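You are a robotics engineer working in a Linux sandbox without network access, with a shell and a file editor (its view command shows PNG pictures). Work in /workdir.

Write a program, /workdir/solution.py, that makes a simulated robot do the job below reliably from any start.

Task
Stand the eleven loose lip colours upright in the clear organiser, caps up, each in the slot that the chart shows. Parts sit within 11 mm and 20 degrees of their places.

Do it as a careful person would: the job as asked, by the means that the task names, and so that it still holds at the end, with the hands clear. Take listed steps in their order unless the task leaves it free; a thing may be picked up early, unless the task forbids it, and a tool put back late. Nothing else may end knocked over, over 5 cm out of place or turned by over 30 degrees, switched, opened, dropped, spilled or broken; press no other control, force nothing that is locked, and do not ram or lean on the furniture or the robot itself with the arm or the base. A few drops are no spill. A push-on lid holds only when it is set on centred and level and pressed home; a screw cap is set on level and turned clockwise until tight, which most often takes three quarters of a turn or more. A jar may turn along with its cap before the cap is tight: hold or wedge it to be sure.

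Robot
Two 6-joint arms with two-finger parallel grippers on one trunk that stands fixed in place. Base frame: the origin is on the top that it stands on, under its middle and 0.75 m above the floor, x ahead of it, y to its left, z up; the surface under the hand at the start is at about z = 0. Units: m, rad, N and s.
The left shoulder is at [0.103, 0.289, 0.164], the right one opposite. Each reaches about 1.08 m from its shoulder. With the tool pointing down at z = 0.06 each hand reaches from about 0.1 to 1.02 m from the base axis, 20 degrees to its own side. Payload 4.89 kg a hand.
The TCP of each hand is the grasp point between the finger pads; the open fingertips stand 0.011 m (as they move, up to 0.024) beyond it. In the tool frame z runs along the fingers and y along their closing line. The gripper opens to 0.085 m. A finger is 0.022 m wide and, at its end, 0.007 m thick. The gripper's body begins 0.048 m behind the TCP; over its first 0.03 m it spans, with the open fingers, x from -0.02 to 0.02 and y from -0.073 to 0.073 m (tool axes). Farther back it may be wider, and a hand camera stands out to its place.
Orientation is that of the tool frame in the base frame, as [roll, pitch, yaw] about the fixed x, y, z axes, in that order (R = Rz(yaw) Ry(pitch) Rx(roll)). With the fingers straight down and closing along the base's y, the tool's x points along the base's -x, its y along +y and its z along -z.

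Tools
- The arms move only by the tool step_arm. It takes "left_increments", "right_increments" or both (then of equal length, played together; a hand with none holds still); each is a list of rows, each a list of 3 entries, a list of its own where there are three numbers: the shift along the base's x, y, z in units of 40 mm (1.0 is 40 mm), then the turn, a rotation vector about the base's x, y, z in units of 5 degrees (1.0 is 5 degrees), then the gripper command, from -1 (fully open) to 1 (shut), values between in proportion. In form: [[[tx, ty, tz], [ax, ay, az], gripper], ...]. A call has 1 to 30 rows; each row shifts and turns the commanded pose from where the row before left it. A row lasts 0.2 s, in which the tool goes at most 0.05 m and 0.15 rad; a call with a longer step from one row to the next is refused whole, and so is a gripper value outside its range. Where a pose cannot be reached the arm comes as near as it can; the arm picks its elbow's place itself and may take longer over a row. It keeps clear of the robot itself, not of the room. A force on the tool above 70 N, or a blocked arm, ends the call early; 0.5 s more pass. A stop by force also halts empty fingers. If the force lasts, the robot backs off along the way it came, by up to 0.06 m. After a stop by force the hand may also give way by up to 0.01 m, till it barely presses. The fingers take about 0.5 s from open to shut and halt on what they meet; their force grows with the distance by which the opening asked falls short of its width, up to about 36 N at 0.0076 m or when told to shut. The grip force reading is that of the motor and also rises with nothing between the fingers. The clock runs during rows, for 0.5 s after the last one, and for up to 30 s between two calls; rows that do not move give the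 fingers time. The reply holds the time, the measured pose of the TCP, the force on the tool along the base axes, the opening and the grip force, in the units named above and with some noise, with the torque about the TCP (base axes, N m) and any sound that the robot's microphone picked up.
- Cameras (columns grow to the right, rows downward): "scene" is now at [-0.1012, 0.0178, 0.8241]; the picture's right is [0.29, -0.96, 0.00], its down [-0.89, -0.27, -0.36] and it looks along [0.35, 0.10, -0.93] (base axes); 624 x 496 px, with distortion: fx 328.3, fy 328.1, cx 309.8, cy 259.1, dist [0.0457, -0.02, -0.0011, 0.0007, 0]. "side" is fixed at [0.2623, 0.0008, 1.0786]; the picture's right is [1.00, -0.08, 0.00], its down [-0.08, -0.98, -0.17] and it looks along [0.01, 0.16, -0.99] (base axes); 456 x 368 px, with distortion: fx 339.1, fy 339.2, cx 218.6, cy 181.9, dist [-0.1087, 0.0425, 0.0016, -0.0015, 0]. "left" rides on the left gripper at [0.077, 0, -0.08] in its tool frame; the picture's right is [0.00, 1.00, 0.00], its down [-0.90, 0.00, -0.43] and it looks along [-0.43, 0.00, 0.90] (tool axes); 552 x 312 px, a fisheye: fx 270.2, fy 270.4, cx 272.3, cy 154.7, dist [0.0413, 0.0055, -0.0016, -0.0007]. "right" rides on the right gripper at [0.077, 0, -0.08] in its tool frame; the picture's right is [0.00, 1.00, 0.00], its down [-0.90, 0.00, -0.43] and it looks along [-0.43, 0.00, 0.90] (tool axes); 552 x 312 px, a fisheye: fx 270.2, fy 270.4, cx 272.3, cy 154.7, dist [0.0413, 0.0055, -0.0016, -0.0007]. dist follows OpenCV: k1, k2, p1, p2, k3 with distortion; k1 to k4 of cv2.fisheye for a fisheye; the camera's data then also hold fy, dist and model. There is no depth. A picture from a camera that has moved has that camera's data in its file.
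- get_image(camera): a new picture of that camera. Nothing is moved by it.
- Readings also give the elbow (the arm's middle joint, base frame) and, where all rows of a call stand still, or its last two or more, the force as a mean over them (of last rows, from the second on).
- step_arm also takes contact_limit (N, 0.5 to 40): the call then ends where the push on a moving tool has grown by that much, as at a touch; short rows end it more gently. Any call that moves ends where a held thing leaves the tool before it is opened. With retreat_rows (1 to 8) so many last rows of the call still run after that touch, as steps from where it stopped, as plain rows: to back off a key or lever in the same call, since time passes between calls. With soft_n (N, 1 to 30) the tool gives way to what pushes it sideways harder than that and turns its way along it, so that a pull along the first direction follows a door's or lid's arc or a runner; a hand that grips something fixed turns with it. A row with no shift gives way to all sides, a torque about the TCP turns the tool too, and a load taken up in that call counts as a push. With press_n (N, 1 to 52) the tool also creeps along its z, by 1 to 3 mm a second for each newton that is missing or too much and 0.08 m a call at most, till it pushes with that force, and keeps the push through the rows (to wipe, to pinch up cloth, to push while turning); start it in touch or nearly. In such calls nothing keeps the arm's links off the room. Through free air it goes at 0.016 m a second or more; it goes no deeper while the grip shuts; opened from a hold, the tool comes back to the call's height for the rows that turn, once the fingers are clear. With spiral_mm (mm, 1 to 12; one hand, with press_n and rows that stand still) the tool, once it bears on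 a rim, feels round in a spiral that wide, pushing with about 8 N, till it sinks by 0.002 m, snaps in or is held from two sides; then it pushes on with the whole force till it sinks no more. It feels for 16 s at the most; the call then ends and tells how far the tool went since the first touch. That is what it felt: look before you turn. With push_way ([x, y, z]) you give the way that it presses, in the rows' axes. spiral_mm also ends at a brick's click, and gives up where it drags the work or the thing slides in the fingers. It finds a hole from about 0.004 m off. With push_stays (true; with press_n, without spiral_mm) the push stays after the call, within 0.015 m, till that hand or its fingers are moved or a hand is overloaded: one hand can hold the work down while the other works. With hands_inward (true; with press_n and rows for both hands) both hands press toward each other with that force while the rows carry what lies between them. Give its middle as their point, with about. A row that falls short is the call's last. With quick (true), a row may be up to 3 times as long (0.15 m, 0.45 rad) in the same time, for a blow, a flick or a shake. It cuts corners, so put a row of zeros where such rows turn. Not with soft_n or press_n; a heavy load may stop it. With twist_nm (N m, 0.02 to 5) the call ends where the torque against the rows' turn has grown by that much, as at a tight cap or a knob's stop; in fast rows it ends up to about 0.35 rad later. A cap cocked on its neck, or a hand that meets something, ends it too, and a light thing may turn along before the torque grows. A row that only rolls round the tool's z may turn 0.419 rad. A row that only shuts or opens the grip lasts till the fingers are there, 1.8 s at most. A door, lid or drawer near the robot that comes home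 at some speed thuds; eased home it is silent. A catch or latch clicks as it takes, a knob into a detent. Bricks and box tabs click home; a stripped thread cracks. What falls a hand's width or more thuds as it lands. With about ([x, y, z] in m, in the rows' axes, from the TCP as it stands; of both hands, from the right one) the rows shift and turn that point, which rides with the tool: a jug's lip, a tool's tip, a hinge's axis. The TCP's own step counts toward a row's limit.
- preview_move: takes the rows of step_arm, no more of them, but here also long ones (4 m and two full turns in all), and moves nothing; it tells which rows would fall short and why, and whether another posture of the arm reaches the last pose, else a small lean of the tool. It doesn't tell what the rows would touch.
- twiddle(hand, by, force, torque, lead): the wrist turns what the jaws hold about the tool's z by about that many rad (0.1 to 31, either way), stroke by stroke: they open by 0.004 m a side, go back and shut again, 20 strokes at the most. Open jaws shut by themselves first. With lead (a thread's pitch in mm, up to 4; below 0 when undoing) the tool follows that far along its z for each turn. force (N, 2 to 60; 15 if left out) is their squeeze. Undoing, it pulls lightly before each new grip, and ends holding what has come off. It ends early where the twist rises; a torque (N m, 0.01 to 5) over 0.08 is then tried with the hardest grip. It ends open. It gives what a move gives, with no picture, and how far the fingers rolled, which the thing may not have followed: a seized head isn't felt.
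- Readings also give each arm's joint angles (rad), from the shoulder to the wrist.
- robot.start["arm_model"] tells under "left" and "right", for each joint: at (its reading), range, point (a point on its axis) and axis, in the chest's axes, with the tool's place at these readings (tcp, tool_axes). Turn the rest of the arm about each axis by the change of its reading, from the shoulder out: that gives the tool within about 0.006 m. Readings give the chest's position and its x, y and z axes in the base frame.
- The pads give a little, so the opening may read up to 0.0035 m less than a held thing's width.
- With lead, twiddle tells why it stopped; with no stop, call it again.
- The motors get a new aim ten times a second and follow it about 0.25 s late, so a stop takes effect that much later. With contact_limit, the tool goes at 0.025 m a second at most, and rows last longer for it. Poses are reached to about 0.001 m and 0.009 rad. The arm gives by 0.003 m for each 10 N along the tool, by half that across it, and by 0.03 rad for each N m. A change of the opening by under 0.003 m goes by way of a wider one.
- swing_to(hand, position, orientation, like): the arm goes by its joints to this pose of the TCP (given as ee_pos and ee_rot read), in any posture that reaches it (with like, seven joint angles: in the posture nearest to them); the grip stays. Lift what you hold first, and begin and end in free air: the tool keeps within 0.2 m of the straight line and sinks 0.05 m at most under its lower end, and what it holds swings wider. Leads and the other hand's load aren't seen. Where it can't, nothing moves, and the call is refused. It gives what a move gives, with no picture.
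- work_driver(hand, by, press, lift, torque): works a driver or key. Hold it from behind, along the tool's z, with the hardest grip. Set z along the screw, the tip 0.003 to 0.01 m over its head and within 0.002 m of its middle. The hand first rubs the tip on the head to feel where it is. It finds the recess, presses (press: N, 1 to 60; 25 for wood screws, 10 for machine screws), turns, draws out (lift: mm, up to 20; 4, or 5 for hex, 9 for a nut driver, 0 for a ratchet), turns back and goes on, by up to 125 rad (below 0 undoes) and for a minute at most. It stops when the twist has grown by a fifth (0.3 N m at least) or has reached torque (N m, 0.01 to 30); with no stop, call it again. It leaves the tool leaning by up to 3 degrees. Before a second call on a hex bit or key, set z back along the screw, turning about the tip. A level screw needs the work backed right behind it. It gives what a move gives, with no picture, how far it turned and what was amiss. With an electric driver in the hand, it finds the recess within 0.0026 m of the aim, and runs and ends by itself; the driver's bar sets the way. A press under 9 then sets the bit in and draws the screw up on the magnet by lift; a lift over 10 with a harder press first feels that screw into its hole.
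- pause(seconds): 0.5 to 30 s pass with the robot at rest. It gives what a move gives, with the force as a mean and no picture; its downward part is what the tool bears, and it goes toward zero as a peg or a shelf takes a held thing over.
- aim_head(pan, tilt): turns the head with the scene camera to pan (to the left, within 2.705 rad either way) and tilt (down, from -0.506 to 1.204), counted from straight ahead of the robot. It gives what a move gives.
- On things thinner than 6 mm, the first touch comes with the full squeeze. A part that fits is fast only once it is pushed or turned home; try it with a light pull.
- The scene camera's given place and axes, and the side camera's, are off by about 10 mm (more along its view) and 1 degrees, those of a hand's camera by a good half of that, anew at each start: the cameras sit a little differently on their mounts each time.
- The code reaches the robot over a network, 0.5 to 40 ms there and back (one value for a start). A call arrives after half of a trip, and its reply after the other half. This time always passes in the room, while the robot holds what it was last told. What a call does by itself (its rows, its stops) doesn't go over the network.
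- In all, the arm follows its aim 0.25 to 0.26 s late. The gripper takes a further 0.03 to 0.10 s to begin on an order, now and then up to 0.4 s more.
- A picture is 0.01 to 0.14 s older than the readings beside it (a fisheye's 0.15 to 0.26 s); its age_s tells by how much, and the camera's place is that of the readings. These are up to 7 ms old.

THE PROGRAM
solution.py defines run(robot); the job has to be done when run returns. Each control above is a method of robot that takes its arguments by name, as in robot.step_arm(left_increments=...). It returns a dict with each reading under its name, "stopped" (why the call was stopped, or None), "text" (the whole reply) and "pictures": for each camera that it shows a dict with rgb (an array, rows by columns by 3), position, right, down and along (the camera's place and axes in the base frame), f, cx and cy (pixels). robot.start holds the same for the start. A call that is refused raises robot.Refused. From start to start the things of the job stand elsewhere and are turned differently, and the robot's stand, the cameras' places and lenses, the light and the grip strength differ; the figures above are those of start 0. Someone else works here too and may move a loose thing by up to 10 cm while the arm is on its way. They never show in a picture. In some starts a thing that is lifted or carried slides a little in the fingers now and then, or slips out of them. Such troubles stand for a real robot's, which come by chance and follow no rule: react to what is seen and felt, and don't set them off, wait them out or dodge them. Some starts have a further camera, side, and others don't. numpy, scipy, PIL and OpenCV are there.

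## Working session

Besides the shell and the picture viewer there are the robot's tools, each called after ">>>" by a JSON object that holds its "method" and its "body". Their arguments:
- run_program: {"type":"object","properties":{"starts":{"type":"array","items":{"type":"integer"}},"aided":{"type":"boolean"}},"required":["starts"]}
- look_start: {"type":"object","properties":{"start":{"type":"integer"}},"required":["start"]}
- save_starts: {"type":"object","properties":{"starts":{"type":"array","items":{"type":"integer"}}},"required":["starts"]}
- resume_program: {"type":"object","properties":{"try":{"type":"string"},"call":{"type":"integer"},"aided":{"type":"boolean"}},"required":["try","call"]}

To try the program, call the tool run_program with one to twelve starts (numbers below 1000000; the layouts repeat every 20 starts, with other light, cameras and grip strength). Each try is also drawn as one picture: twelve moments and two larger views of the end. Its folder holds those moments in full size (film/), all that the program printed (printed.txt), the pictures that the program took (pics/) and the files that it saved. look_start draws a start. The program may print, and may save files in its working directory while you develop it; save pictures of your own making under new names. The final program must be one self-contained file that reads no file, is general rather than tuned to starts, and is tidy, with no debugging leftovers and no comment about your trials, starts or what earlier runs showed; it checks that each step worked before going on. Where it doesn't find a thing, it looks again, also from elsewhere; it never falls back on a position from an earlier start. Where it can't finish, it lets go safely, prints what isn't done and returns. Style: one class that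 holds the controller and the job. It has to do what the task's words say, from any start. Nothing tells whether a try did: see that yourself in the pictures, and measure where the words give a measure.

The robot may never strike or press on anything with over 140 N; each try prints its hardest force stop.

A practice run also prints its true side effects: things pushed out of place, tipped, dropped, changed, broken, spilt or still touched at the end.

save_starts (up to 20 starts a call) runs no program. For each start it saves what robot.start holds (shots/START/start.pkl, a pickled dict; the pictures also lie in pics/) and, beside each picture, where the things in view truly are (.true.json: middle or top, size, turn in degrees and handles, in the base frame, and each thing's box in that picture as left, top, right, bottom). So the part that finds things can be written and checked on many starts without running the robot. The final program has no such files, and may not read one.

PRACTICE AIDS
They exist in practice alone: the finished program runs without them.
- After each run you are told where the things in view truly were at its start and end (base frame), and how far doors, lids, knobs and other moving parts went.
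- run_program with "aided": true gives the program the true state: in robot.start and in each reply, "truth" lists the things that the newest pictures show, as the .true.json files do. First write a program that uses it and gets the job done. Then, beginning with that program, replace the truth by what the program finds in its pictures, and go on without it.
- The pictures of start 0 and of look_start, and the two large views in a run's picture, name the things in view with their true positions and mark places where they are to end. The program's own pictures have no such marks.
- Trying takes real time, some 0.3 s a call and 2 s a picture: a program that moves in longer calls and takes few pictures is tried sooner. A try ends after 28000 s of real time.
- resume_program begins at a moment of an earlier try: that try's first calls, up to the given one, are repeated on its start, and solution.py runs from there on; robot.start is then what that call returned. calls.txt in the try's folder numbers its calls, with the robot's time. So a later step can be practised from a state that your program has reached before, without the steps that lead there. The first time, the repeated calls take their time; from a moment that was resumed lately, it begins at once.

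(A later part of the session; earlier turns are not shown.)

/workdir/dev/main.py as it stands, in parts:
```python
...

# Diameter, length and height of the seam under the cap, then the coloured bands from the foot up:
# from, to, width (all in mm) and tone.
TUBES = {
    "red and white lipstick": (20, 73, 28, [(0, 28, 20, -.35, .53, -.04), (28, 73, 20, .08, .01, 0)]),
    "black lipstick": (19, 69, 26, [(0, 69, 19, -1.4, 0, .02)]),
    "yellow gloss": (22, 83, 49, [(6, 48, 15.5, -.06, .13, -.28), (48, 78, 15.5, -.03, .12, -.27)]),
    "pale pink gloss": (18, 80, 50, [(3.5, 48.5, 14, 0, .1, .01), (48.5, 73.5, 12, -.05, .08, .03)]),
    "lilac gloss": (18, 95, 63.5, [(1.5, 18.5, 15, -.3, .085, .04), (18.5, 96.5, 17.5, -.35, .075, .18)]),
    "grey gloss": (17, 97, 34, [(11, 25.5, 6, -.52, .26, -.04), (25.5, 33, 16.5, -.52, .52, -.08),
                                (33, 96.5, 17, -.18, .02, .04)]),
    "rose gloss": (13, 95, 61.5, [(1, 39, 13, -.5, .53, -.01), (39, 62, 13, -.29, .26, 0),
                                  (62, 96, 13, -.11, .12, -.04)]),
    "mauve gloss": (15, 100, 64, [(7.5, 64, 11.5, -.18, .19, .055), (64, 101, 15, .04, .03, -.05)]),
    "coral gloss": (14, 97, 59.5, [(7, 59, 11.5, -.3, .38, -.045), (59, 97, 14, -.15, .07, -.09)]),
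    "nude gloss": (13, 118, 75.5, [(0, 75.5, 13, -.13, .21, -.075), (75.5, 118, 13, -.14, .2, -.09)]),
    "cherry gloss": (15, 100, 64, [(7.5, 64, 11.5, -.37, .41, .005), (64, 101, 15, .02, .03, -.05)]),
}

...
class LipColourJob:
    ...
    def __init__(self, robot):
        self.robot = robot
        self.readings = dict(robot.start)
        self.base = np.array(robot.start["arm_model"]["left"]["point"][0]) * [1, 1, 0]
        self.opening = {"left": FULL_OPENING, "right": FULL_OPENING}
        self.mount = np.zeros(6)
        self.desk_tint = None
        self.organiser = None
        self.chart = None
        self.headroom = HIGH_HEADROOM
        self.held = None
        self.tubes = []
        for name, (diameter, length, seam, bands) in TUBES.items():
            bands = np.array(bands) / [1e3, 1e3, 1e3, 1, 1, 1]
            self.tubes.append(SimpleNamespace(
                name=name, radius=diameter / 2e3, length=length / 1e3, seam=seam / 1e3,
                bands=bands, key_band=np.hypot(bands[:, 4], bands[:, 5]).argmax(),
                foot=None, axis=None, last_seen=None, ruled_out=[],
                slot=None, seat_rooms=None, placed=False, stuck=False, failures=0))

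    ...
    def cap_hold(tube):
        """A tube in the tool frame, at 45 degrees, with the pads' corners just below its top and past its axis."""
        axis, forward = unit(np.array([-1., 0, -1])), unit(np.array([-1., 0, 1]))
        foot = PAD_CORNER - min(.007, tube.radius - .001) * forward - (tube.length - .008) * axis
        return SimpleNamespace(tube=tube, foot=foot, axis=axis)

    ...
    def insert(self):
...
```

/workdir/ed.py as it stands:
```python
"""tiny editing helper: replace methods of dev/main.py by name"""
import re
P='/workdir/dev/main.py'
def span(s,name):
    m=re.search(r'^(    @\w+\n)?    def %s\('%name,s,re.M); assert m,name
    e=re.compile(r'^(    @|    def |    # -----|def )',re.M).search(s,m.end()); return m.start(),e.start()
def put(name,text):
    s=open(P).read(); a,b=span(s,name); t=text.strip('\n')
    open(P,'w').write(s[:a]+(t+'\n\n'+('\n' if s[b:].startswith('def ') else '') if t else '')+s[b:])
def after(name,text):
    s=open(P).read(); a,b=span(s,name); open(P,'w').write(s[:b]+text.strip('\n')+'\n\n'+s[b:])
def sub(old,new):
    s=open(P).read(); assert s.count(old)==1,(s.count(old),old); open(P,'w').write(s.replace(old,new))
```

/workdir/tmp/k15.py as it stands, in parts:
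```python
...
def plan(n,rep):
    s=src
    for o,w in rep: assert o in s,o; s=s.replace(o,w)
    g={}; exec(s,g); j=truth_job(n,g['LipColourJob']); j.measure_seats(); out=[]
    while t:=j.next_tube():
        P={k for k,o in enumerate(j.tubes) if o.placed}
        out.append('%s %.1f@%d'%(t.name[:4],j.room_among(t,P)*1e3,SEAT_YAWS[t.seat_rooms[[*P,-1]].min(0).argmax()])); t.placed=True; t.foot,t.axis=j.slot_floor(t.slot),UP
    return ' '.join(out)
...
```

```bash
cd /workdir && sed -n 1190,1580p dev/main.py
```

```text
        """Whether a lying tube points so that the arm can stand it up by its cap."""
        return 30 < bearing(axis) < 125

    def cap_grips(self, tube):
        hold = self.cap_hold(tube)
        if tube.axis[2] > .5:
            yaws = np.arange(-195, 120, 15) + bearing(tube.axis) % 15
            yaws = yaws[np.abs(heading(yaws + 90) @ tube.axis) < .08]
            poses = np.array([self.pose_for(hold, tube.foot, tube.axis, yaw) for yaw in yaws])
            return self.best_grips(tube, poses, np.abs(yaws + 20) / 100 + np.exp(-self.reach(poses).clip(0) / .02))
        if not self.points_left(tube.axis):
            return []
        return self.best_grips(tube, self.lying_pose(hold, tube.foot, tube.axis)[None], 0)

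    def body_grips(self, tube):
        styles = list(product((.5, .35, .65, .2, .8, .08, .92, -.02, 1.02), (0, -20, 20, -40, 40, -54), (-1, 1)))
        poses = np.array([self.lying_pose(self.body_hold(tube, *style), tube.foot, tube.axis) for style in styles])
        costs = [3 * abs(share - .5) + (tilt / 45) ** 2 for share, tilt, _ in styles]
        return self.best_grips(tube, poses,
                               costs + np.abs(poses[:, 3] + 40) / 200 + np.exp(-self.reach(poses).clip(0) / .01))

    def any_grips(self, tube):
        """The grips that will do to take a tube from where it is and lay it down."""
        caps = self.cap_grips(tube)[:4] if tube.axis[2] > .5 else []
        return caps if tube.placed else caps + self.body_grips(tube)

    def take(self, tube, grips):
        """Take a tube with the first of these grips that the arm can get to; tells whether there was one."""
        for grip in grips[:8]:
            if self.travel(shifted(grip.pose, grip.retreat), then=[grip.pose]):
                break
        else:
            return False
        self.set_opening(grip.opening)
        target = grip.pose[:3]
        if not self.feel(target + .25 * grip.retreat, .005):
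            self.feel(target, .003)
        if np.linalg.norm(target - self.tool()[0]) < .003:
            self.set_opening(0)
            if self.has(tube):
                place, axes = self.tool()
                self.held = SimpleNamespace(tube=tube, foot=(tube.foot - place) @ axes * [1, 0, 1],
                                            axis=unit(tube.axis @ axes * [1, 0, 1]))
                tube.placed, tube.last_seen = False, None
                if not self.is_on_desk(tube):
                    self.slide((.04 * UP, .004))
                return True
            self.set_opening(grip.opening)
        self.slide((grip.retreat, CAREFUL))
        raise RuntimeError(f"the fingers did not get hold of the {tube.name}")

    def held_place(self):
        """The foot and the axis of the held tube in the base frame."""
        place, axes = self.tool()
        return place + axes @ self.held.foot, axes @ self.held.axis

    def let_go(self, play, retreat):
        tube, self.held = self.held.tube, None
        self.set_opening(2 * tube.radius + play)
        self.slide((.5 * retreat, .005), (.5 * retreat, CAREFUL))

    def lay_down(self):
        """Lay the held tube on a free part of the desk other than where it lay; if possible so that its cap
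        can be taken, even if it comes to rest a little askew."""
        tube, balls = self.held.tube, self.obstacles()
        middles, turns = zip(*[(np.r_[self.organiser[:2] + spot, tube.radius], turn)
                               for spot, turn in product(STAGES, STAGE_TURNS)])
        axes, opening = heading(turns), 2 * tube.radius + GRIP_PLAY

        def poses(hold, askew=0):
            return [self.lying_pose(hold, middle - tube.length / 2 * axis, axis)
                    for middle, axis in zip(middles, heading(np.add(turns, askew)))]

        lying = poses(self.held)
        here = self.room(lying, opening, balls, self.held)
        then = np.min([self.room(poses(self.cap_hold(tube), askew), opening, balls) for askew in (-7, 0, 7)], 0)
        then = np.where([self.points_left(axis) for axis in axes], then, -2)
        again = np.linalg.norm(middles - tube.foot - tube.length / 2 * tube.axis, axis=1) < .012
        order = np.argsort(.02 * again - np.minimum(here, .02) - np.minimum(then, .01), kind="stable")
        for k in [k for k in order if here[k] > .004][:8]:
            if self.travel(shifted(lying[k], .03 * UP), then=[lying[k]]):
                break
        else:
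            raise RuntimeError(f"there is no place to lay the {tube.name} down")
        if not self.feel(lying[k][:3] + .004 * UP, .004):
            self.slide((-.007 * UP, FEELING), contact_limit=TOUCH_FORCE)
        tube.foot, tube.axis = middles[k] - tube.length / 2 * axes[k], axes[k]
        self.let_go(GRIP_PLAY, .03 * UP)

    def gap(self, tube, balls, shift=0):
        """How far a tube, shifted, is from the nearest of some balls."""
        own = self.balls_of(tube)
        return (cdist(own[:, :3] + shift, balls[:, :3]) - own[:, 3:] - balls[:, 3]).min()

    def roll_clear(self, tube):
        """Roll a lying tube by its body under the shut fingertips, away from what is next to it and the chart."""
        balls, side = self.obstacles(but=tube), np.cross(UP, tube.axis)
        from_chart = self.chart[0] - (tube.foot + tube.length / 2 * tube.axis)[0]
        way = max((side, -side), key=lambda way: min(self.gap(tube, balls, .016 * way), .03)
                  + min(from_chart - .016 * way[0], .075))
        self.set_opening(0)
        for stroke, tilt, share in product((.016, .011, .007, .004), (0, 12, 22), (.55, .75, .35, .15)):
            for yaw, lean in ((bearing(-way), tilt), (bearing(way), -tilt)):
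                yaw = (yaw + 220) % 360 - 220
                down = tool_axes(yaw, lean)[:, 2]
                along = unit(way - down * (way @ down))
                touch = tube.foot + share * (tube.seam - .007) * tube.axis - tube.radius * down
                start = np.r_[touch + (PAD_HALF - .002 - stroke) * along - PAD_TIP * down, yaw, lean]
                path = [shifted(start, shift) for shift in (-.02 * down, 0, stroke * (way + along))]
                if self.room(path, 0, balls).min() > .0015 and self.travel(path[0], then=path[1:]):
                    if self.feel(start[:3] + .006 * down, FEELING):
                        self.slide((stroke * (way + along), .002), press_n=TOUCH_FORCE + 1)
                        tube.foot = tube.foot + stroke * way
                    self.slide((-.025 * down, .005))
                    return
        raise RuntimeError(f"the fingers have no room at the {tube.name}")

    def grips_without(self, tube, others):
        """How many grips a tube would have with some others out of the way."""
        tubes, self.tubes = self.tubes, [kept for kept in self.tubes if not any(kept is other for other in others)]
        grips, self.tubes = self.any_grips(tube), tubes
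        return len(grips)

    def make_room(self, tube):
        """Lay aside the neighbour that is most in the way, or else roll the tube away from its neighbours.
        Neighbours are taken out of their slots only where that frees a stranded tube."""
        stranded = not self.is_on_desk(tube)
        near = [other for other in self.tubes if other is not tube and other.foot is not None
                and self.gap(tube, self.balls_of(other)) < (.02 if stranded else .012) and self.any_grips(other)]
        if not (stranded and tube.failures < 3 and self.grips_without(tube, near)):
            near = [other for other in near if not other.placed]
        if near:
            other = max(near, key=lambda other: (min(self.grips_without(tube, [other]), 4), not other.placed,
                                                 -self.gap(tube, self.balls_of(other))))
            if not other.placed:
                self.inspect(other)
            if self.take(other, self.any_grips(other)):
                return self.lay_down()
        if abs(tube.axis[2]) > 1e-6:
            raise RuntimeError(f"the fingers have no room at the {tube.name}")
        self.roll_clear(tube)

    # ------------------------------------------------------------------ filling the slots

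    def seats(self, hold):
        return np.array([self.pose_for(hold, self.slot_floor(hold.tube.slot), UP, yaw) for yaw in SEAT_YAWS])

    def seat_room(self, seats, tube, balls):
        """The room that the hand has at each seat, on its way down to it and as it lets go and backs off."""
        back = -tool_axes(seats[:, 3], seats[:, 4])[:, :, 2]
        shifts = [0 * back] + [way * length for way in (back, 0 * back + UP) for length in (.012, .03)]
        poses = np.vstack([seats + np.pad(shift, ((0, 0), (0, 2))) for shift in shifts])
        return self.room(poses, 2 * tube.radius + RELEASE_PLAY, balls).reshape(len(shifts), -1).min(0)

    def measure_seats(self):
        """For each tube and each yaw of the hand: the room at its seat beside each other tube, and with none."""
        filled = [self.tube_balls(self.slot_floor(tube.slot), UP, tube.radius, tube.length) for tube in self.tubes]
        for tube in self.tubes:
            seats = self.seats(self.cap_hold(tube))
            tube.seat_rooms = np.array([self.seat_room(seats, tube, balls) for balls in filled + [self.fixed_balls()]])
            tube.seat_rooms[-1, self.reach(seats) < .025] = -.01

    @staticmethod
    def room_among(tube, others):
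        """The most room that the hand can have at a tube's seat while the tubes with these numbers are placed."""
        return tube.seat_rooms[[*others, -1]].min(0).max()

    def open_seat(self, tube):
        """Where its neighbours leave the hand no room at a tube's seat, lay one aside; tells whether it did."""
        placed = {k for k, other in enumerate(self.tubes) if other.placed}
        if self.room_among(tube, placed) > 0:
            return False
        for k in sorted(placed, key=lambda k: -self.room_among(tube, placed - {k}))[:3]:
            other = self.tubes[k]
            if other.failures < 3 and self.take(other, self.any_grips(other)):
                other.failures += 1
                self.lay_down()
                return True
        raise RuntimeError(f"the slot of the {tube.name} is closed in")

    def next_tube(self):
        """The first in the order that leaves the fingers most room between the slots, and in which few tubes
        have to be carried past or over others. One that keeps giving trouble waits, unless its slot would get
        closed in."""
        placed = frozenset(k for k, tube in enumerate(self.tubes) if tube.placed)
        waiting = {k for k, tube in enumerate(self.tubes) if not tube.placed and tube.failures < MOST_FAILURES}
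        in_the_way = np.zeros((len(self.tubes),) * 2)
        for (k, tube), (i, other) in product(enumerate(self.tubes), repeat=2):
            if tube.foot is not None and other.foot is not None and i != k:
                standing = other.axis[2] > .5
                in_the_way[k, i] = (.1 + .2 * standing) * (other.foot[1] > tube.foot[1] - .15 * standing)

        def cost(k, done):
            room = self.room_among(self.tubes[k], done)
            row, column = self.tubes[k].slot
            behind = any(self.tubes[i].slot == (row - 1, column) for i in done)
            passed = in_the_way[k, list(waiting - done)].sum()
            return np.exp(-room / .002) + 3 * (room <= 0) + .3 * behind + passed + least(done | {k})

        @lru_cache(maxsize=None)
        def least(done):
            return min((cost(k, done) for k in waiting - done), default=0)

        def rank(k):
            tube = self.tubes[k]
            urgent = tube.foot is None or not self.is_on_desk(tube)
            return cost(k, placed) + tube.stuck * (tube.failures - 1) - urgent * (tube.failures < 3) * 9

        first = min(waiting, key=rank, default=None)
        return None if first is None else self.tubes[first]

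    def entries(self):
        """Ways into the held tube's slot, best first: a pose in the open, one over the slot, and the seat."""
        tube, balls = self.held.tube, self.obstacles()
        seats = self.seats(self.held)
        room = self.seat_room(seats, tube, balls)
        rise = self.on_rim(tube.slot[0] + 1, 0)[2] + .005 - SLOT_FLOORS[tube.slot[0]]
        cost = np.exp(-room.clip(-.01) / .003) + .3 * np.exp(-self.reach(seats).clip(0) / .02)
        shifts = np.vstack([.04 * heading([180, 135, -135, 90, -90]), np.arange(1, 8)[:, None] * .015 * UP])
        for k in [k for k in np.argsort(cost + np.abs(SEAT_YAWS + 20) / 2000) if room[k] > -.001][:8]:
            over = shifted(seats[k], rise * UP)
            for shift in shifts:
                way = self.subdivide([shifted(over, shift), over], .004, 4)
                gaps = self.room(way, 2 * tube.radius, balls, self.held)
                if gaps[0] > .008 and gaps.min() > min(gaps[-1], .004) - .001:
                    yield way[0], over, seats[k], room[k]
                    break

    def tcp_for(self, foot):
        """Where the TCP has to go for the held tube's foot to be at a point."""
        return self.tool()[0] + foot - self.held_place()[0]

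    def lower_into_slot(self):
        """Feel the held tube down to its slot's floor, and tell whether it went in at once. Where it meets a wall,
        try a little to the side; but not far before it has been taken anew, as it may be askew in the fingers."""
        slot = self.held.tube.slot
        floor, front, back = self.slot_floor(slot), self.on_rim(slot[0], 0)[2], self.on_rim(slot[0] + 1, 0)[2]
        aim, sideways = floor * [1, 1, 0], iter((1, -2, 3, -4, 2, 0, 0))
        allowed = max(.0004, (SLOT_WIDTH / 2 - self.held.tube.radius) / 5)
        for misses in range(3 if self.held.tube.failures < 3 else 7):
            for _ in range(4):
                if np.linalg.norm((self.held_place()[0] - aim)[:2]) < allowed:
                    break
                self.slide((aim + (back + .004) * UP - self.held_place()[0], CAREFUL))
            for height, step in ((back - .003, .002), (front - .003, .002), (floor[2] + .003, .003), (-.006, FEELING)):
                if self.feel(self.tcp_for(aim + height * UP), step):
                    break
            height = self.held_place()[0][2]
            if height < front - .006:
                return not misses
            self.slide(((back + .004 - height) * UP, .005))
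            if front + .002 < height < back - .002:
                aim = aim + .0012 * next(sideways) * heading(self.organiser[2] + 90)
            else:
                aim = aim + .0012 * np.sign(front + back - 2 * height) * heading(self.organiser[2])
        raise RuntimeError(f"the {self.held.tube.name} does not go into its slot")

    def go_to_slot(self):
        """Bring the held tube to its slot and look at both; gives the pose over the slot and the room there."""
        for _ in range(3):
            for gate, over, seat, room in self.entries():
                if self.travel(gate, then=[over, seat]):
                    break
            else:
                break
            view = self.look(slack=CLUTTER_SLACK)
            self.check_hold(view)
            if not self.follow_organiser([view]):
                return over, room
        raise RuntimeError(f"there is no way to the slot of the {self.held.tube.name}")

    def insert(self):
        tube = self.held.tube
        over, room = self.go_to_slot()
        self.move([over], CAREFUL)
        at_once = self.lower_into_slot()
        tube.foot, tube.axis, tube.placed = self.slot_floor(tube.slot), UP, True
        self.let_go(RELEASE_PLAY + 2 * np.clip(room - .002, 0, .004), -.05 * self.tool()[1][:, 2])
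        if not at_once or self.is_slot_empty([self.look(slack=CLUTTER_SLACK)], tube, .25):
            self.review()

    def check_hold(self, view):
        """A tube that has slid in the fingers has to be taken anew, unless it has given trouble before."""
        tube, (foot, axis) = self.held.tube, self.held_place()
        slides = np.arange(-14, 15)[:, None] * .001
        scores = self.rate([view], tube, foot - slides * axis, 0 * slides + axis)[0]
        if scores.max() > 1.12 * scores[np.abs(slides[:, 0]) < .0035].max():
            self.held.foot = self.held.foot - slides[scores.argmax()] * self.held.axis
            if tube.failures < 2:
                raise RuntimeError(f"the {tube.name} has slid in the fingers")

    # ------------------------------------------------------------------ the job

    def clear_the_view(self):
        """Draw both hands back from the desk and swing the right arm round behind the robot."""
        for hand in ("right", "left"):
            path = [np.array([.36, self.pose(hand)[1], .4, 0, 0])]
            if hand == "right":
                path += list(np.array([[.36, -.42, .36, 0, 0], [.27, -.68, .33, -30, 0], [.06, -.75, .3, -60, 0],
                                       [-.15, -.71, .3, -90, 0], [-.38, -.7, .3, -90, 0]]))
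            self.move(path, hand=hand)

    def take_stock(self, back):
        """Find the organiser, read the chart and find the loose tubes, from nearer or farther back."""
        views, self.organiser, self.headroom = [], None, HIGH_HEADROOM
        for y in (.17, -.03, -.23):
            self.move([np.array([.28 + back, y, .23 + 2 * back, 0, -12])])
            views.append(self.look())
        self.spot_organiser(views)
        views.append(self.measure_organiser())
        self.read_chart()
        for spot, tilt, distance in ((SEARCH_SPOTS[3], -5, .3), (SEARCH_SPOTS[1], -15, .27)):
            views += filter(None, [self.look_at(np.r_[self.organiser[:2] + spot, 0], 0, tilt, distance)])
        self.identify(views, .25)
        self.confirm_faint(views)
        self.measure_seats()
        self.search(views)

    def is_slot_blocked(self, tube):
        shaft = self.tube_balls(self.slot_floor(tube.slot), UP, tube.radius - .001, .15)
        return any(self.gap(other, shaft) < 0 for other in self.tubes
                   if other is not tube and other.foot is not None and not other.placed)

    def put_away(self, tube):
        """Take a tube by its cap and stand it in its slot, after whatever it needs to lie ready for that.
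        It goes no further where a tube has been taken out of the organiser, as that changes the order."""
        if tube.foot is None:
            self.search()
        for _ in range(8):
            if tube.foot is None:
                raise RuntimeError(f"the {tube.name} was not found")
            self.opening["left"] = 2 * tube.radius + GRIP_PLAY
            ready = not tube.placed and self.inspect(tube)
            if tube.placed or ready and self.open_seat(tube):
                return
            if ready and self.is_slot_blocked(tube):
                raise RuntimeError(f"the slot of the {tube.name} is blocked")
            if ready and self.take(tube, self.cap_grips(tube)):
                return self.insert()
            if not self.take(tube, self.body_grips(tube) if ready else self.any_grips(tube)):
                self.make_room(tube)
                continue
            self.lay_down()
            if not ready:
                return
        raise RuntimeError(f"the {tube.name} cannot be got ready")

    def attempt(self, step, *arguments):
        """Try a step, and tell whether it worked."""
        try:
            step(*arguments)
        except (RuntimeError, ValueError, self.robot.Refused) as trouble:
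            print("Trouble:", trouble)
            return False
        return True

    def set_down_anywhere(self):
        """Lower the held tube until it meets the desk left of the organiser, and let go."""
        self.slide((max(.2 - self.tool()[0][2], 0) * UP, CAREFUL))
        self.slide((np.r_[self.organiser[:2] + STAGES[-1], self.tool()[0][2]] - self.tool()[0], BRISK))
        self.feel(self.tool()[0] * [1, 1, 0], .005)
        tube = self.held.tube
        tube.foot, tube.last_seen = None, self.held_place()[0]
        self.let_go(GRIP_PLAY, .04 * UP)

    def free_the_hand(self):
        for step in (self.lay_down, self.lay_down, self.set_down_anywhere):
            if self.held:
                self.attempt(step)

    def withdraw(self):
        if self.organiser is None or not self.travel(np.r_[self.organiser[:2] + [-.05, .1], .3, 0, 0]):
            self.slide((max(.25 - self.tool()[0][2], 0) * UP, CAREFUL))

    def run(self):
        self.attempt(self.clear_the_view)
        if any(self.attempt(self.take_stock, back) for back in (0, .03, .06)):
            for _ in range(3):
                while tube := self.next_tube():
                    tube.stuck = not self.attempt(self.put_away, tube)
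                    tube.failures += tube.stuck
                    self.free_the_hand()
                if self.attempt(self.review) and not self.next_tube():
                    break
        self.attempt(self.withdraw)
        left_over = ", ".join(tube.name for tube in self.tubes if not tube.placed)
        print(f"Not standing in their slots: {left_over}." if left_over else "All eleven stand in their slots.")


def run(robot):
    LipColourJob(robot).run()
```

```bash
cd /workdir && cat tmp/k15.py; echo ------; cat tmp/k14.py; echo ------; cat tmp/k16.py; echo ------; cat dev/hbase.py dev/hrun.py; ls runs; nproc
```

```text
from off import *
def plan(n,rep):
    s=src
    for o,w in rep: assert o in s,o; s=s.replace(o,w)
    g={}; exec(s,g); j=truth_job(n,g['LipColourJob']); j.measure_seats(); out=[]
    while t:=j.next_tube():
        P={k for k,o in enumerate(j.tubes) if o.placed}
        out.append('%s %.1f@%d'%(t.name[:4],j.room_among(t,P)*1e3,SEAT_YAWS[t.seat_rooms[[*P,-1]].min(0).argmax()])); t.placed=True; t.foot,t.axis=j.slot_floor(t.slot),UP
    return ' '.join(out)
if __name__=='__main__':
    O="min(.007, tube.radius - .001) * forward - (tube.length - .008) * axis"
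    for w in (O,"min(.007, tube.radius - .001) * forward - (tube.length - .008 - .007*('yellow' in tube.name)) * axis","min(.007, tube.radius - .001) * forward - (tube.length - .008 - .007*('yellow' in tube.name)-.005*('pale' in tube.name)) * axis"):
        for r in ([],[("room = self.room_among(self.tubes[k], done)","room = self.room_among(self.tubes[k], done) - max(self.tubes[k].radius - .009, 0) * 2")]):
            print(plan(14,[(O,w)]+r))
        print()
------
from off import *
R={}
for d in sorted(glob.glob('runs/02[2-9]_*')+glob.glob('runs/03[0-9]_*')):
    for f in files(d):
        try: r=pickle.load(open(f,'rb'))
        except Exception: continue
        if not r.get('job') or not r['job'].get('held') or not r.get('truth'): continue
        j,v=restore(f); v.slack=CLUTTER_SLACK; t=j.held.tube; foot,axis=j.held_place(); x=v.T.get(TRUE[t.name][0])
        if axis[2]<.9 or x is None: continue
        side=j.tool()[1][:,1]; sk=np.arange(-16,17)*.0005
        feet=foot+sk[:,None]*side; axes=unit(axis*(t.length-.008)-sk[:,None]*side)
        s=j.rate([v],t,feet,axes)[0]; h=TRUE[t.name][1]/2e3
        true=(x['centre']-foot-h*axis)@side*(t.length-.008)/(t.length-.008-h)
        R.setdefault(t.name,[]).append((sk[s.argmax()]*1e3,true*1e3,s.max()/s[16],s.max()/s[abs(sk)<.0016].max(),x['tilt']))
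for n,v in R.items():
    v=np.array(v); e=v[:,0]-v[:,1]
    print(n[:6],len(v),'true sd %.1f max %.1f | err mean %.1f sd %.1f max %.1f |'%(v[:,1].std(),abs(v[:,1]).max(),e.mean(),e.std(),abs(e).max()),*['%.1f/%.1f x%.2f'%(a[0],a[1],a[3]) for a in v if max(abs(a[0]),abs(a[1]))>2.2])
------
from off import *
R={}
for d in sorted(glob.glob('runs/02[2-9]_*')+glob.glob('runs/03[0-9]_*')):
    for f in files(d):
        try: r=pickle.load(open(f,'rb'))
        except Exception: continue
        if not r.get('job') or not r['job'].get('held') or not r.get('truth'): continue
        j,v=restore(f); v.slack=CLUTTER_SLACK; t=j.held.tube; foot,axis=j.held_place(); x=v.T.get(TRUE[t.name][0])
        if axis[2]<.9 or x is None: continue
        side=j.tool()[1][:,1]; sk=np.arange(-20,21)*.0005; L=t.length-.008; h=TRUE[t.name][1]/2e3
        true=(x['centre']-foot-h*axis)@side*L/(L-h)
        if abs(true)>.03: continue
        axes=unit(axis*L-sk[:,None]*side)
        a=j.slant([v],t,foot+sk[:,None]*side,axes); b=j.slant([v],t,foot+t.length/2*(axis-axes),axes)
        q=j.refine([v],t,foot,axis,[side],[side],steps=(.001,.0005,.00025))
        R.setdefault(t.name,[]).append((true*1e3,sk[a.argmax()]*1e3,sk[b.argmax()]*1e3,-(q.axis@side)*L*1e3,(q.foot-foot)@side*1e3,a.max(),x['tilt']))
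for n,v in R.items():
    v=np.array(v); e=v[:,1:5]-v[:,:1]
    print(n[:6],len(v),'rms',np.sqrt((e**2).mean(0)).round(1),'max',abs(e).max(0).round(1),'|',*['%.1f(t%d)/%.1f,%.1f s%.2f;'%(a[0],a[6],a[1],a[4],a[5]) for a in v if max(abs(a[0]),abs(a[1]))>2.9])
------

# ======================= DEBUG HARNESS =======================
import pickle, time
TRUE={'red and white lipstick':('red and white lipstick',30),'black lipstick':('black lipstick',28),'yellow gloss':('yellow lip gloss',58),'pale pink gloss':('blush pink lip gloss',60),'lilac gloss':('lilac lip gloss',72),'grey gloss':('grey lip gloss',44),'rose gloss':('rose lip gloss',70),'mauve gloss':('spare mauve lip gloss',73),'coral gloss':('coral lip gloss',69),'nude gloss':('slim nude lip gloss',84),'cherry gloss':('spare cherry lip gloss',73)}
def true_rod(T,name):
    n,bl=TRUE[name]; t=T.get(n)
    if t is None: return None
    w=T.get(n+' wand') or T.get(n+' cap'); c=np.array(t['centre']); tl=np.radians(t['tilt'])
    if abs(t['tilt']-90)<=1.5:
        u=heading(t['yaw']-90.)
        if w is not None: d=unit((np.array(w['centre'])-c)*[1,1,0]); u=u if u@d>.99 else d
    elif t['tilt']<=1: u=UP
    elif w is not None:
        d=unit(np.array(w['centre'])-c); u=unit(d*[1,1,0])*np.sin(tl)+UP*np.cos(tl)
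    else: u=heading(t['yaw']-90.)*np.sin(tl)+UP*np.cos(tl)
    return c-u*bl/2e3,u
class Spy:
    def __init__(s,robot): s.r=robot; s.start=robot.start; s.Refused=robot.Refused; s.T={}; s.fresh={}; s.last=None; s.log=open('log.txt','w',buffering=1); s.np=0; s.n=0
    def __getattr__(s,k):
        f=getattr(s.r,k)
        def g(**a):
            r=f(**a); s.last=r; s.n+=1
            if k=='get_image':
                s.fresh={t['name']:t for t in r.get('truth',[])}; s.T.update(s.fresh)
            if k=='preview_move':
                s.np+=1
                if 'short' in r['text']: print('   preview',r['text'][:150],file=s.log)
            elif r.get('stopped') or 'heard' in r['text'] or 'short by' in r['text']: print('   stop',s.n,r['left_ee_pos'],r['left_contact_force'],(r.get('stopped') or '')[:110],[l for l in r['text'].split('\n') if 'heard' in l or 'short by' in l],file=s.log)
            return r
        return g
class Debug(LipColourJob):
    def __init__(s,robot):
        super().__init__(Spy(robot)); s.n=0; s.tag='x'; s.t0=time.time()
    def say(s,*a): print('%4d %6.1f %4.0f'%(s.robot.n,s.readings['clock'],time.time()-s.t0),*a,file=s.robot.log)
    def look(s,slack=1):
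        v=super().look(slack); s.n+=1; import sys
        who=next(n for n in (sys._getframe(i).f_code.co_name for i in (1,2,3)) if n not in('look_at','<listcomp>'))
        r=dict(s.robot.last); r['state']={k:x for k,x in s.readings.items() if k not in('pictures','text','truth','arm_model')}
        r['job']=dict(mount=s.mount,organiser=s.organiser,chart=s.chart,tint=s.desk_tint,tubes={t.name:(t.foot,t.axis,t.placed,t.slot) for t in s.tubes},held=s.held and (s.held.tube.name,s.held.foot,s.held.axis))
        pickle.dump(r,open(f'{s.n:03d}_{s.tag}_{who}.pkl','wb')); s.say('look',s.n,who,np.round(s.pose(),3).tolist()); return v
    def fit_rim(s,views,first):
        r=super().fit_rim(views,first); first and s.say('organiser %.2f'%r[0],np.round(r[1],4),np.round(r[2][:3]*1e3,1),np.round(np.degrees(r[2][3:]),2)); return r
    def find_chart(s,view):
        r=super().find_chart(view); s.say('chart %.2f'%r[0],np.round(r[1],4),s.robot.T.get('lip colour chart',{}).get('centre')); return r
import traceback
class GiveUp(Exception): pass
def err(job,tube,foot=None,axis=None):
    x=job.robot.fresh.get(TRUE[tube.name][0])
    if x is None: return 'no truth'
    if foot is None: foot,axis=tube.foot,tube.axis
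    c=np.array(x['centre']); s='true %s t%d'%(np.round((c-np.r_[job.organiser[:2],0])*1e3).astype(int).tolist(),x['tilt'])
    if foot is None: return 'missing; '+s
    return s+' err %s'%np.round((foot+axis*TRUE[tube.name][1]/2e3-c)*1e3,1).tolist()
class Run(Debug):
    nrev=0; troubles=0; MOST=12
    def inspect(s,tube):
        s.tag=tube.name.split()[0]
        try: return super().inspect(tube)
        finally: s.say('inspect',tube.name,None if tube.foot is None else (np.round(tube.foot,3),np.round(tube.axis,2)),err(s,tube))
    def take(s,tube,poses):
        s.say('take',tube.name,len(poses)); r=super().take(tube,poses)
        s.say('  took',r,np.round(s.pose(),3).tolist(),'w %.4f'%s.readings['left_grip_width']); return r
    def lay_down(s):
        super().lay_down(); s.say('  laid',np.round(s.pose(),3).tolist())
    def lower_into_slot(s):
        n=s.robot.n; ok=False
        try: ok=super().lower_into_slot(); return ok
        finally:
            if s.held and not ok: s.say('  MISSED',s.held.tube.name,s.robot.n-n); s.look(); s.say('  hold after',err(s,s.held.tube,*s.held_place()))
            if s.held:
                f,a=s.held_place(); s.say('  lowered',np.round(s.pose(),3).tolist(),'foot off',np.round((f-s.slot_floor(s.held.tube.slot))*1e3,1),'axis',np.round(a,3),'F',s.readings['left_contact_force'])
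    def check_hold(s,*a):
        s.say('  hold',err(s,s.held.tube,*s.held_place())); return super().check_hold(*a)
    def is_slot_empty(s,views,tube,a):
        if len(views)==1: s.say('  placed',tube.name,err(s,tube))
        return super().is_slot_empty(views,tube,a)
    def best_lean(s,views,tube):
        r=super().best_lean(views,tube); x=s.robot.T.get(TRUE[tube.name][0])
        if r.score>.025 or x and x['tilt']>12: s.say('  lean',tube.name,'%.3f %d true %s'%(r.score,np.degrees(np.arccos(r.axis[2])),x and x['tilt']))
        return r
    def follow_organiser(s,views):
        o=s.organiser; r=super().follow_organiser(views)
        if r: s.say('ORGANISER',np.round(s.organiser-o,4))
        return r
    def measure_seats(s):
        super().measure_seats()
        for t in s.tubes:
            tr=true_rod(s.robot.T,t.name); s.say('   ',t.name,t.slot,None if t.foot is None or tr is None else np.round((t.foot-tr[0])*1e3,1))
    def search(s,*a):
        if s.missing(): s.say('search',[t.name for t in s.missing()]); s.tag='search'
        m=s.missing(); super().search(*a); s.robot.fresh=s.robot.T
        for t in m: s.say('  found',t.name,'PLACED' if t.placed else '',err(s,t))
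    def review(s,doubted=None,*a):
        s.nrev+=1; tag,s.tag=s.tag,'rev%02d'%s.nrev; s.say('review',s.nrev,doubted and doubted.name,*a)
        was={t.name:(t.placed,t.foot is None) for t in s.tubes}
        try: return super().review(doubted,*a)
        finally:
            s.tag=tag; s.robot.fresh=s.robot.T
            for t in s.tubes:
                x=s.robot.T.get(TRUE[t.name][0]); P,M=was[t.name]
                if M or t is doubted or P!=t.placed or (not t.placed and t.foot is not None and not s.is_on_desk(t)) or (t.placed and x and x['tilt']>8):
                    s.say('  REV',t.name,'PLACED' if t.placed else 'lost' if t.foot is None else 'desk' if s.is_on_desk(t) else 'off',err(s,t))
    def route(s,goal,then=()):
        r=super().route(goal,then)
        if not r: s.say('   no route',np.round(goal,3).tolist())
        return r
    def make_room(s,tube):
        s.say('MAKE ROOM',tube.name); super().make_room(tube)
    def roll_clear(s,tube):
        s.say('ROLL',tube.name,np.round(tube.foot,3),np.round(tube.axis,2)); super().roll_clear(tube); s.say('  rolled',np.round(tube.foot,3),np.round(s.pose(),3).tolist())
    def put_away(s,tube):
        pickle.dump({k:v for k,v in s.__dict__.items() if k not in('robot','readings')},open('state_%d.pk'%s.robot.n,'wb'))
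        super().put_away(tube)
    def attempt(s,step,*a):
        def logged():
            try: step(*a)
            except Exception as e:
                s.say('TROUBLE',e if isinstance(e,(RuntimeError,GiveUp)) else traceback.format_exc()); s.troubles+=1
                if s.troubles>s.MOST: raise GiveUp()
                raise
        return super().attempt(logged)
def finish(j):
    import io,contextlib
    out=io.StringIO()
    try:
        with contextlib.redirect_stdout(out): j.run()
    except Exception: j.say(traceback.format_exc()); print(traceback.format_exc()[-300:])
    print(out.getvalue().strip().split('\n')[-1]); j.say('end; previews',j.robot.np); print('troubles',j.troubles,'clock',j.readings['clock'],'real',round(time.time()-j.t0))
def run(robot): finish(Run(robot))
003_start0
004_start0
005_start0
006_start0
007_start0
008_start0
009_start0
010_start1
010_start14
010_start5
011_start0
012_start10
012_start11
012_start12
012_start13
012_start15
012_start2
012_start3
012_start4
012_start6
012_start7
012_start8
012_start9
013_start0
014_start16
014_start17
015_start22
015_start23
015_start24
015_start26
015_start27
015_start28
015_start29
015_start30
016_start0
016_start1
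017_start1
018_start1
019_start1
020_start1
020_start12
020_start16
021_start0
021_start11
021_start2
021_start3
021_start4
021_start5
021_start6
021_start7
021_start8
021_start9
022_start0
022_start10
022_start12
022_start13
022_start14
022_start15
022_start17
022_start18
023_start19
023_start21
023_start25
023_start31
023_start32
023_start33
023_start34
023_start35
024_start33
025_start100
025_start101
025_start102
025_start103
025_start104
025_start105
025_start106
025_start107
025_start108
025_start109
025_start110
025_start111
026_start19
026_start33
026_start36
026_start37
026_start38
026_start39
027_start33
027_start37
027_start40
027_start42
027_start44
027_start46
028_start112
028_start113
028_start114
028_start115
028_start116
028_start117
028_start118
028_start119
028_start120
028_start121
028_start122
028_start123
029_start114
031_start103
031_start114
031_start123
031_start34
031_start35
031_start42
032_start124
032_start125
032_start126
032_start127
032_start128
032_start129
032_start130
032_start131
032_start132
032_start133
032_start134
032_start135
033_start130
034_start125
034_start130
034_start136
034_start137
034_start138
034_start139
034_start140
034_start141
034_start142
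034_start143
034_start144
034_start145
035_start146
035_start147
035_start148
035_start149
035_start150
035_start151
035_start152
035_start153
035_start154
035_start155
035_start156
035_start157
036_start149
037_start114
037_start122
037_start125
037_start149
037_start152
037_start154
037_start47
037_start58
2
```

```bash
cd /workdir && cp dev/main.py dev/v12a.py && cat > tmp/m1.py <<'EOF'
import sys; sys.path.insert(0,'/workdir')
from ed import *
sub('''# Diameter, length and height of the seam under the cap, then the coloured bands from the foot up:
# from, to, width (all in mm) and tone.
TUBES = {
    "red and white lipstick": (20, 73, 28, [(0, 28, 20, -.35, .53, -.04), (28, 73, 20, .08, .01, 0)]),
    "black lipstick": (19, 69, 26, [(0, 69, 19, -1.4, 0, .02)]),
    "yellow gloss": (22, 83, 49, [(6, 48, 15.5, -.06, .13, -.28), (48, 78, 15.5, -.03, .12, -.27)]),
    "pale pink gloss": (18, 80, 50, [(3.5, 48.5, 14, 0, .1, .01), (48.5, 73.5, 12, -.05, .08, .03)]),
    "lilac gloss": (18, 95, 63.5, [(1.5, 18.5, 15, -.3, .085, .04), (18.5, 96.5, 17.5, -.35, .075, .18)]),
    "grey gloss": (17, 97, 34, [(11, 25.5, 6, -.52, .26, -.04), (25.5, 33, 16.5, -.52, .52, -.08),
                                (33, 96.5, 17, -.18, .02, .04)]),
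    "rose gloss": (13, 95, 61.5, [(1, 39, 13, -.5, .53, -.01), (39, 62, 13, -.29, .26, 0),
                                  (62, 96, 13, -.11, .12, -.04)]),
    "mauve gloss": (15, 100, 64, [(7.5, 64, 11.5, -.18, .19, .055), (64, 101, 15, .04, .03, -.05)]),
    "coral gloss": (14, 97, 59.5, [(7, 59, 11.5, -.3, .38, -.045), (59, 97, 14, -.15, .07, -.09)]),
    "nude gloss": (13, 118, 75.5, [(0, 75.5, 13, -.13, .21, -.075), (75.5, 118, 13, -.14, .2, -.09)]),
    "cherry gloss": (15, 100, 64, [(7.5, 64, 11.5, -.37, .41, .005), (64, 101, 15, .02, .03, -.05)]),
}''','''# Diameter, length, height of the seam under the cap and height at which the cap is held, then the coloured
# bands from the foot up: from, to, width (all in mm) and tone.
TUBES = {
    "red and white lipstick": (20, 73, 28, 62, [(0, 28, 20, -.35, .53, -.04), (28, 73, 20, .08, .01, 0)]),
    "black lipstick": (19, 69, 26, 59, [(0, 69, 19, -1.4, 0, .02)]),
    "yellow gloss": (22, 83, 49, 68, [(6, 48, 15.5, -.06, .13, -.28), (48, 78, 15.5, -.03, .12, -.27)]),
    "pale pink gloss": (18, 80, 50, 67, [(3.5, 48.5, 14, 0, .1, .01), (48.5, 73.5, 12, -.05, .08, .03)]),
    "lilac gloss": (18, 95, 63.5, 87, [(1.5, 18.5, 15, -.3, .085, .04), (18.5, 96.5, 17.5, -.35, .075, .18)]),
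    "grey gloss": (17, 97, 34, 89, [(11, 25.5, 6, -.52, .26, -.04), (25.5, 33, 16.5, -.52, .52, -.08),
                                    (33, 96.5, 17, -.18, .02, .04)]),
    "rose gloss": (13, 95, 61.5, 87, [(1, 39, 13, -.5, .53, -.01), (39, 62, 13, -.29, .26, 0),
                                      (62, 96, 13, -.11, .12, -.04)]),
    "mauve gloss": (15, 100, 64, 92, [(7.5, 64, 11.5, -.18, .19, .055), (64, 101, 15, .04, .03, -.05)]),
    "coral gloss": (14, 97, 59.5, 89, [(7, 59, 11.5, -.3, .38, -.045), (59, 97, 14, -.15, .07, -.09)]),
    "nude gloss": (13, 118, 75.5, 110, [(0, 75.5, 13, -.13, .21, -.075), (75.5, 118, 13, -.14, .2, -.09)]),
    "cherry gloss": (15, 100, 64, 92, [(7.5, 64, 11.5, -.37, .41, .005), (64, 101, 15, .02, .03, -.05)]),
}''')
sub("for name, (diameter, length, seam, bands) in TUBES.items():","for name, (diameter, length, seam, hold, bands) in TUBES.items():")
sub("length=length / 1e3, seam=seam / 1e3,","length=length / 1e3, seam=seam / 1e3, hold_height=hold / 1e3,")
sub("with the pads' corners just below its top and past its axis.","with the pads' corners on its cap and just past its axis.")
sub("- (tube.length - .008) * axis","- tube.hold_height * axis")
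EOF
python tmp/m1.py && cat off.py | head -60 && cat > tmp/m2.py <<'EOF'
import sys; sys.path.insert(0,'/workdir'); sys.path.insert(0,'/workdir/tmp')
from k15 import *
for n in (0,9,12,14): print(n,plan(n,[]))
EOF
PYTHONPATH=/workdir python tmp/m2.py
```

```text
import sys,pickle,glob,time,re
import os
src=open(os.environ.get('SRC','/workdir/dev/main.py')).read()
hb=open('/workdir/dev/hbase.py').read()
exec(src); exec(hb[:hb.index('class Spy')])
NS=SimpleNamespace
START=pickle.load(open('/workdir/shots/0/start.pkl','rb'))
def job(cls=None):
    return (cls or LipColourJob)(NS(start=START))
def load(j,f):
    r=pickle.load(open(f,'rb')); j.readings.update(r['state'])
    v=j.develop(r['pictures']['left'],*j.tool(),j.readings['left_grip_width']); v.rgb=r['pictures']['left']['rgb']; v.T={t['name']:t for t in r.get('truth',[])}; v.job=r.get('job'); v.f=f
    return v
def files(d,pat=''): return sorted(glob.glob(f'{d}/*{pat}*.pkl'))
GOOD=sorted(glob.glob('/workdir/runs/014_*')+glob.glob('/workdir/runs/015_*'))
CAL=pickle.load(open('/workdir/tmp/cal2.pk','rb'))
def ready(d,cls=None):
    j=job(cls); d=d if d.startswith('/') else '/workdir/'+d
    if d in CAL: j.organiser,j.mount,j.desk_tint=CAL[d]
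    return j
import json
SLOTS=dict(zip(TUBES,[(0,5),(0,0),(0,2),(0,1),(1,5),(1,4),(1,3),(1,2),(1,1),(1,0),(0,4)]))
def layout(n,cls=None):
    T={}
    for f in glob.glob(f'/workdir/shots/{n}/pics/*.true.json'):
        x=json.load(open(f)); x=x if isinstance(x,list) else x.get('things',x)
        for t in x: T[t['name']]=t
    j=job(cls); j.T=T; j.headroom=LOW_HEADROOM
    for t in j.tubes:
        r=true_rod(T,t.name); t.slot=SLOTS[t.name]
        if r: t.foot,t.axis=r
    return j
def truth_job(n,cls=None):
    j=layout(n,cls); m=np.mean([t.foot+t.axis*t.length/2 for t in j.tubes if t.axis[2]<.5],0)
    j.m=m; return j
    
def truth_job(n,cls=None):
    j=layout(n,cls); m=np.mean([t.foot+t.axis*t.length/2 for t in j.tubes if t.axis[2]<.5],0)
    o=np.array([.3363,-.0653])+.05*np.round((m[:2]-[.234,.017])/.05)
    j.organiser=np.r_[o,.5,0]; j.chart=np.r_[o+[.125,.184],0,0]; return j
def restore(f,cls=None):
    """job as it was at a look, and that view"""
    j=job(cls); J=pickle.load(open(f,'rb'))['job']
    j.mount,j.organiser,j.chart,j.desk_tint=J['mount'],J['organiser'],J['chart'],J['tint']; j.headroom=LOW_HEADROOM
    for t in j.tubes: t.foot,t.axis,t.placed,t.slot=J['tubes'][t.name]
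    j.by={t.name.split()[0]:t for t in j.tubes}
    if J['held']: j.held=NS(tube=j.by[J['held'][0].split()[0]],foot=J['held'][1],axis=J['held'][2])
    return j,load(j,f)
def show(views,out,cols=2,scale=1.5,mask=False):
    ims=[]
    for v in views:
        im=v.rgb.astype(np.float32); im=im*(150/np.median(im))
        if mask: im=im*(.5+.5*v.valid[...,None])
        im=cv2.resize(np.clip(im,0,255).astype(np.uint8),None,fx=scale,fy=scale,interpolation=cv2.INTER_CUBIC)
        for pts,col in getattr(v,'marks',[]):
            for p in pts: cv2.circle(im,tuple(int(x) for x in (p+.5)*scale),1,col,-1)
        if getattr(v,'crop',None) is not None: x0,y0,x1,y1=[int(c*scale) for c in v.crop]; im=im[y0:y1,x0:x1].copy()
        cv2.putText(im,getattr(v,'label',v.f.split('/')[-1]),(4,14),0,.45,(255,255,0),1); ims.append(im)
    while len(ims)%cols: ims.append(ims[0]*0)
    cv2.imwrite(out,np.vstack([np.hstack(ims[i:i+cols]) for i in range(0,len(ims),cols)])[...,::-1])Traceback (most recent call last):
  File "/workdir/tmp/m2.py", line 2, in <module>
    from k15 import *
  File "/workdir/tmp/k15.py", line 1, in <module>
    from off import *
  File "/workdir/off.py", line 5, in <module>
    exec(src); exec(hb[:hb.index('class Spy')])
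    ~~~~^^^^^
  File "<string>", line 17, in <module>
ModuleNotFoundError: No module named 'cv2'
```

```bash
cd /workdir && echo "PP=$PYTHONPATH"; python tmp/m2.py
```

```text
0 red  25.0@0 rose 11.0@0 mauv 3.6@-35 yell 14.0@-5 pale 5.8@-65 blac 11.1@-80 grey 2.2@35 cher 9.3@-20 cora 2.2@-30 nude 8.6@-15 lila 1.5@40
9 red  25.0@0 rose 11.0@0 mauv 3.6@-35 yell 14.0@-5 pale 5.8@-65 blac 11.1@-80 grey 2.2@35 cher 9.3@-20 cora 2.2@-30 nude 8.6@-15 lila 1.5@40
12 red  25.0@0 rose 11.0@0 mauv 3.6@-35 yell 14.0@-5 pale 5.8@-65 blac 11.1@-80 grey 2.2@35 cher 9.3@-20 cora 2.2@-30 nude 8.6@-15 lila 1.5@40
14 red  25.0@0 rose 11.0@0 mauv 3.6@-35 yell 14.0@-5 pale 5.8@-65 blac 11.1@-80 grey 2.2@35 cher 9.3@-20 cora 2.2@-30 nude 8.6@-15 lila 1.5@40
```

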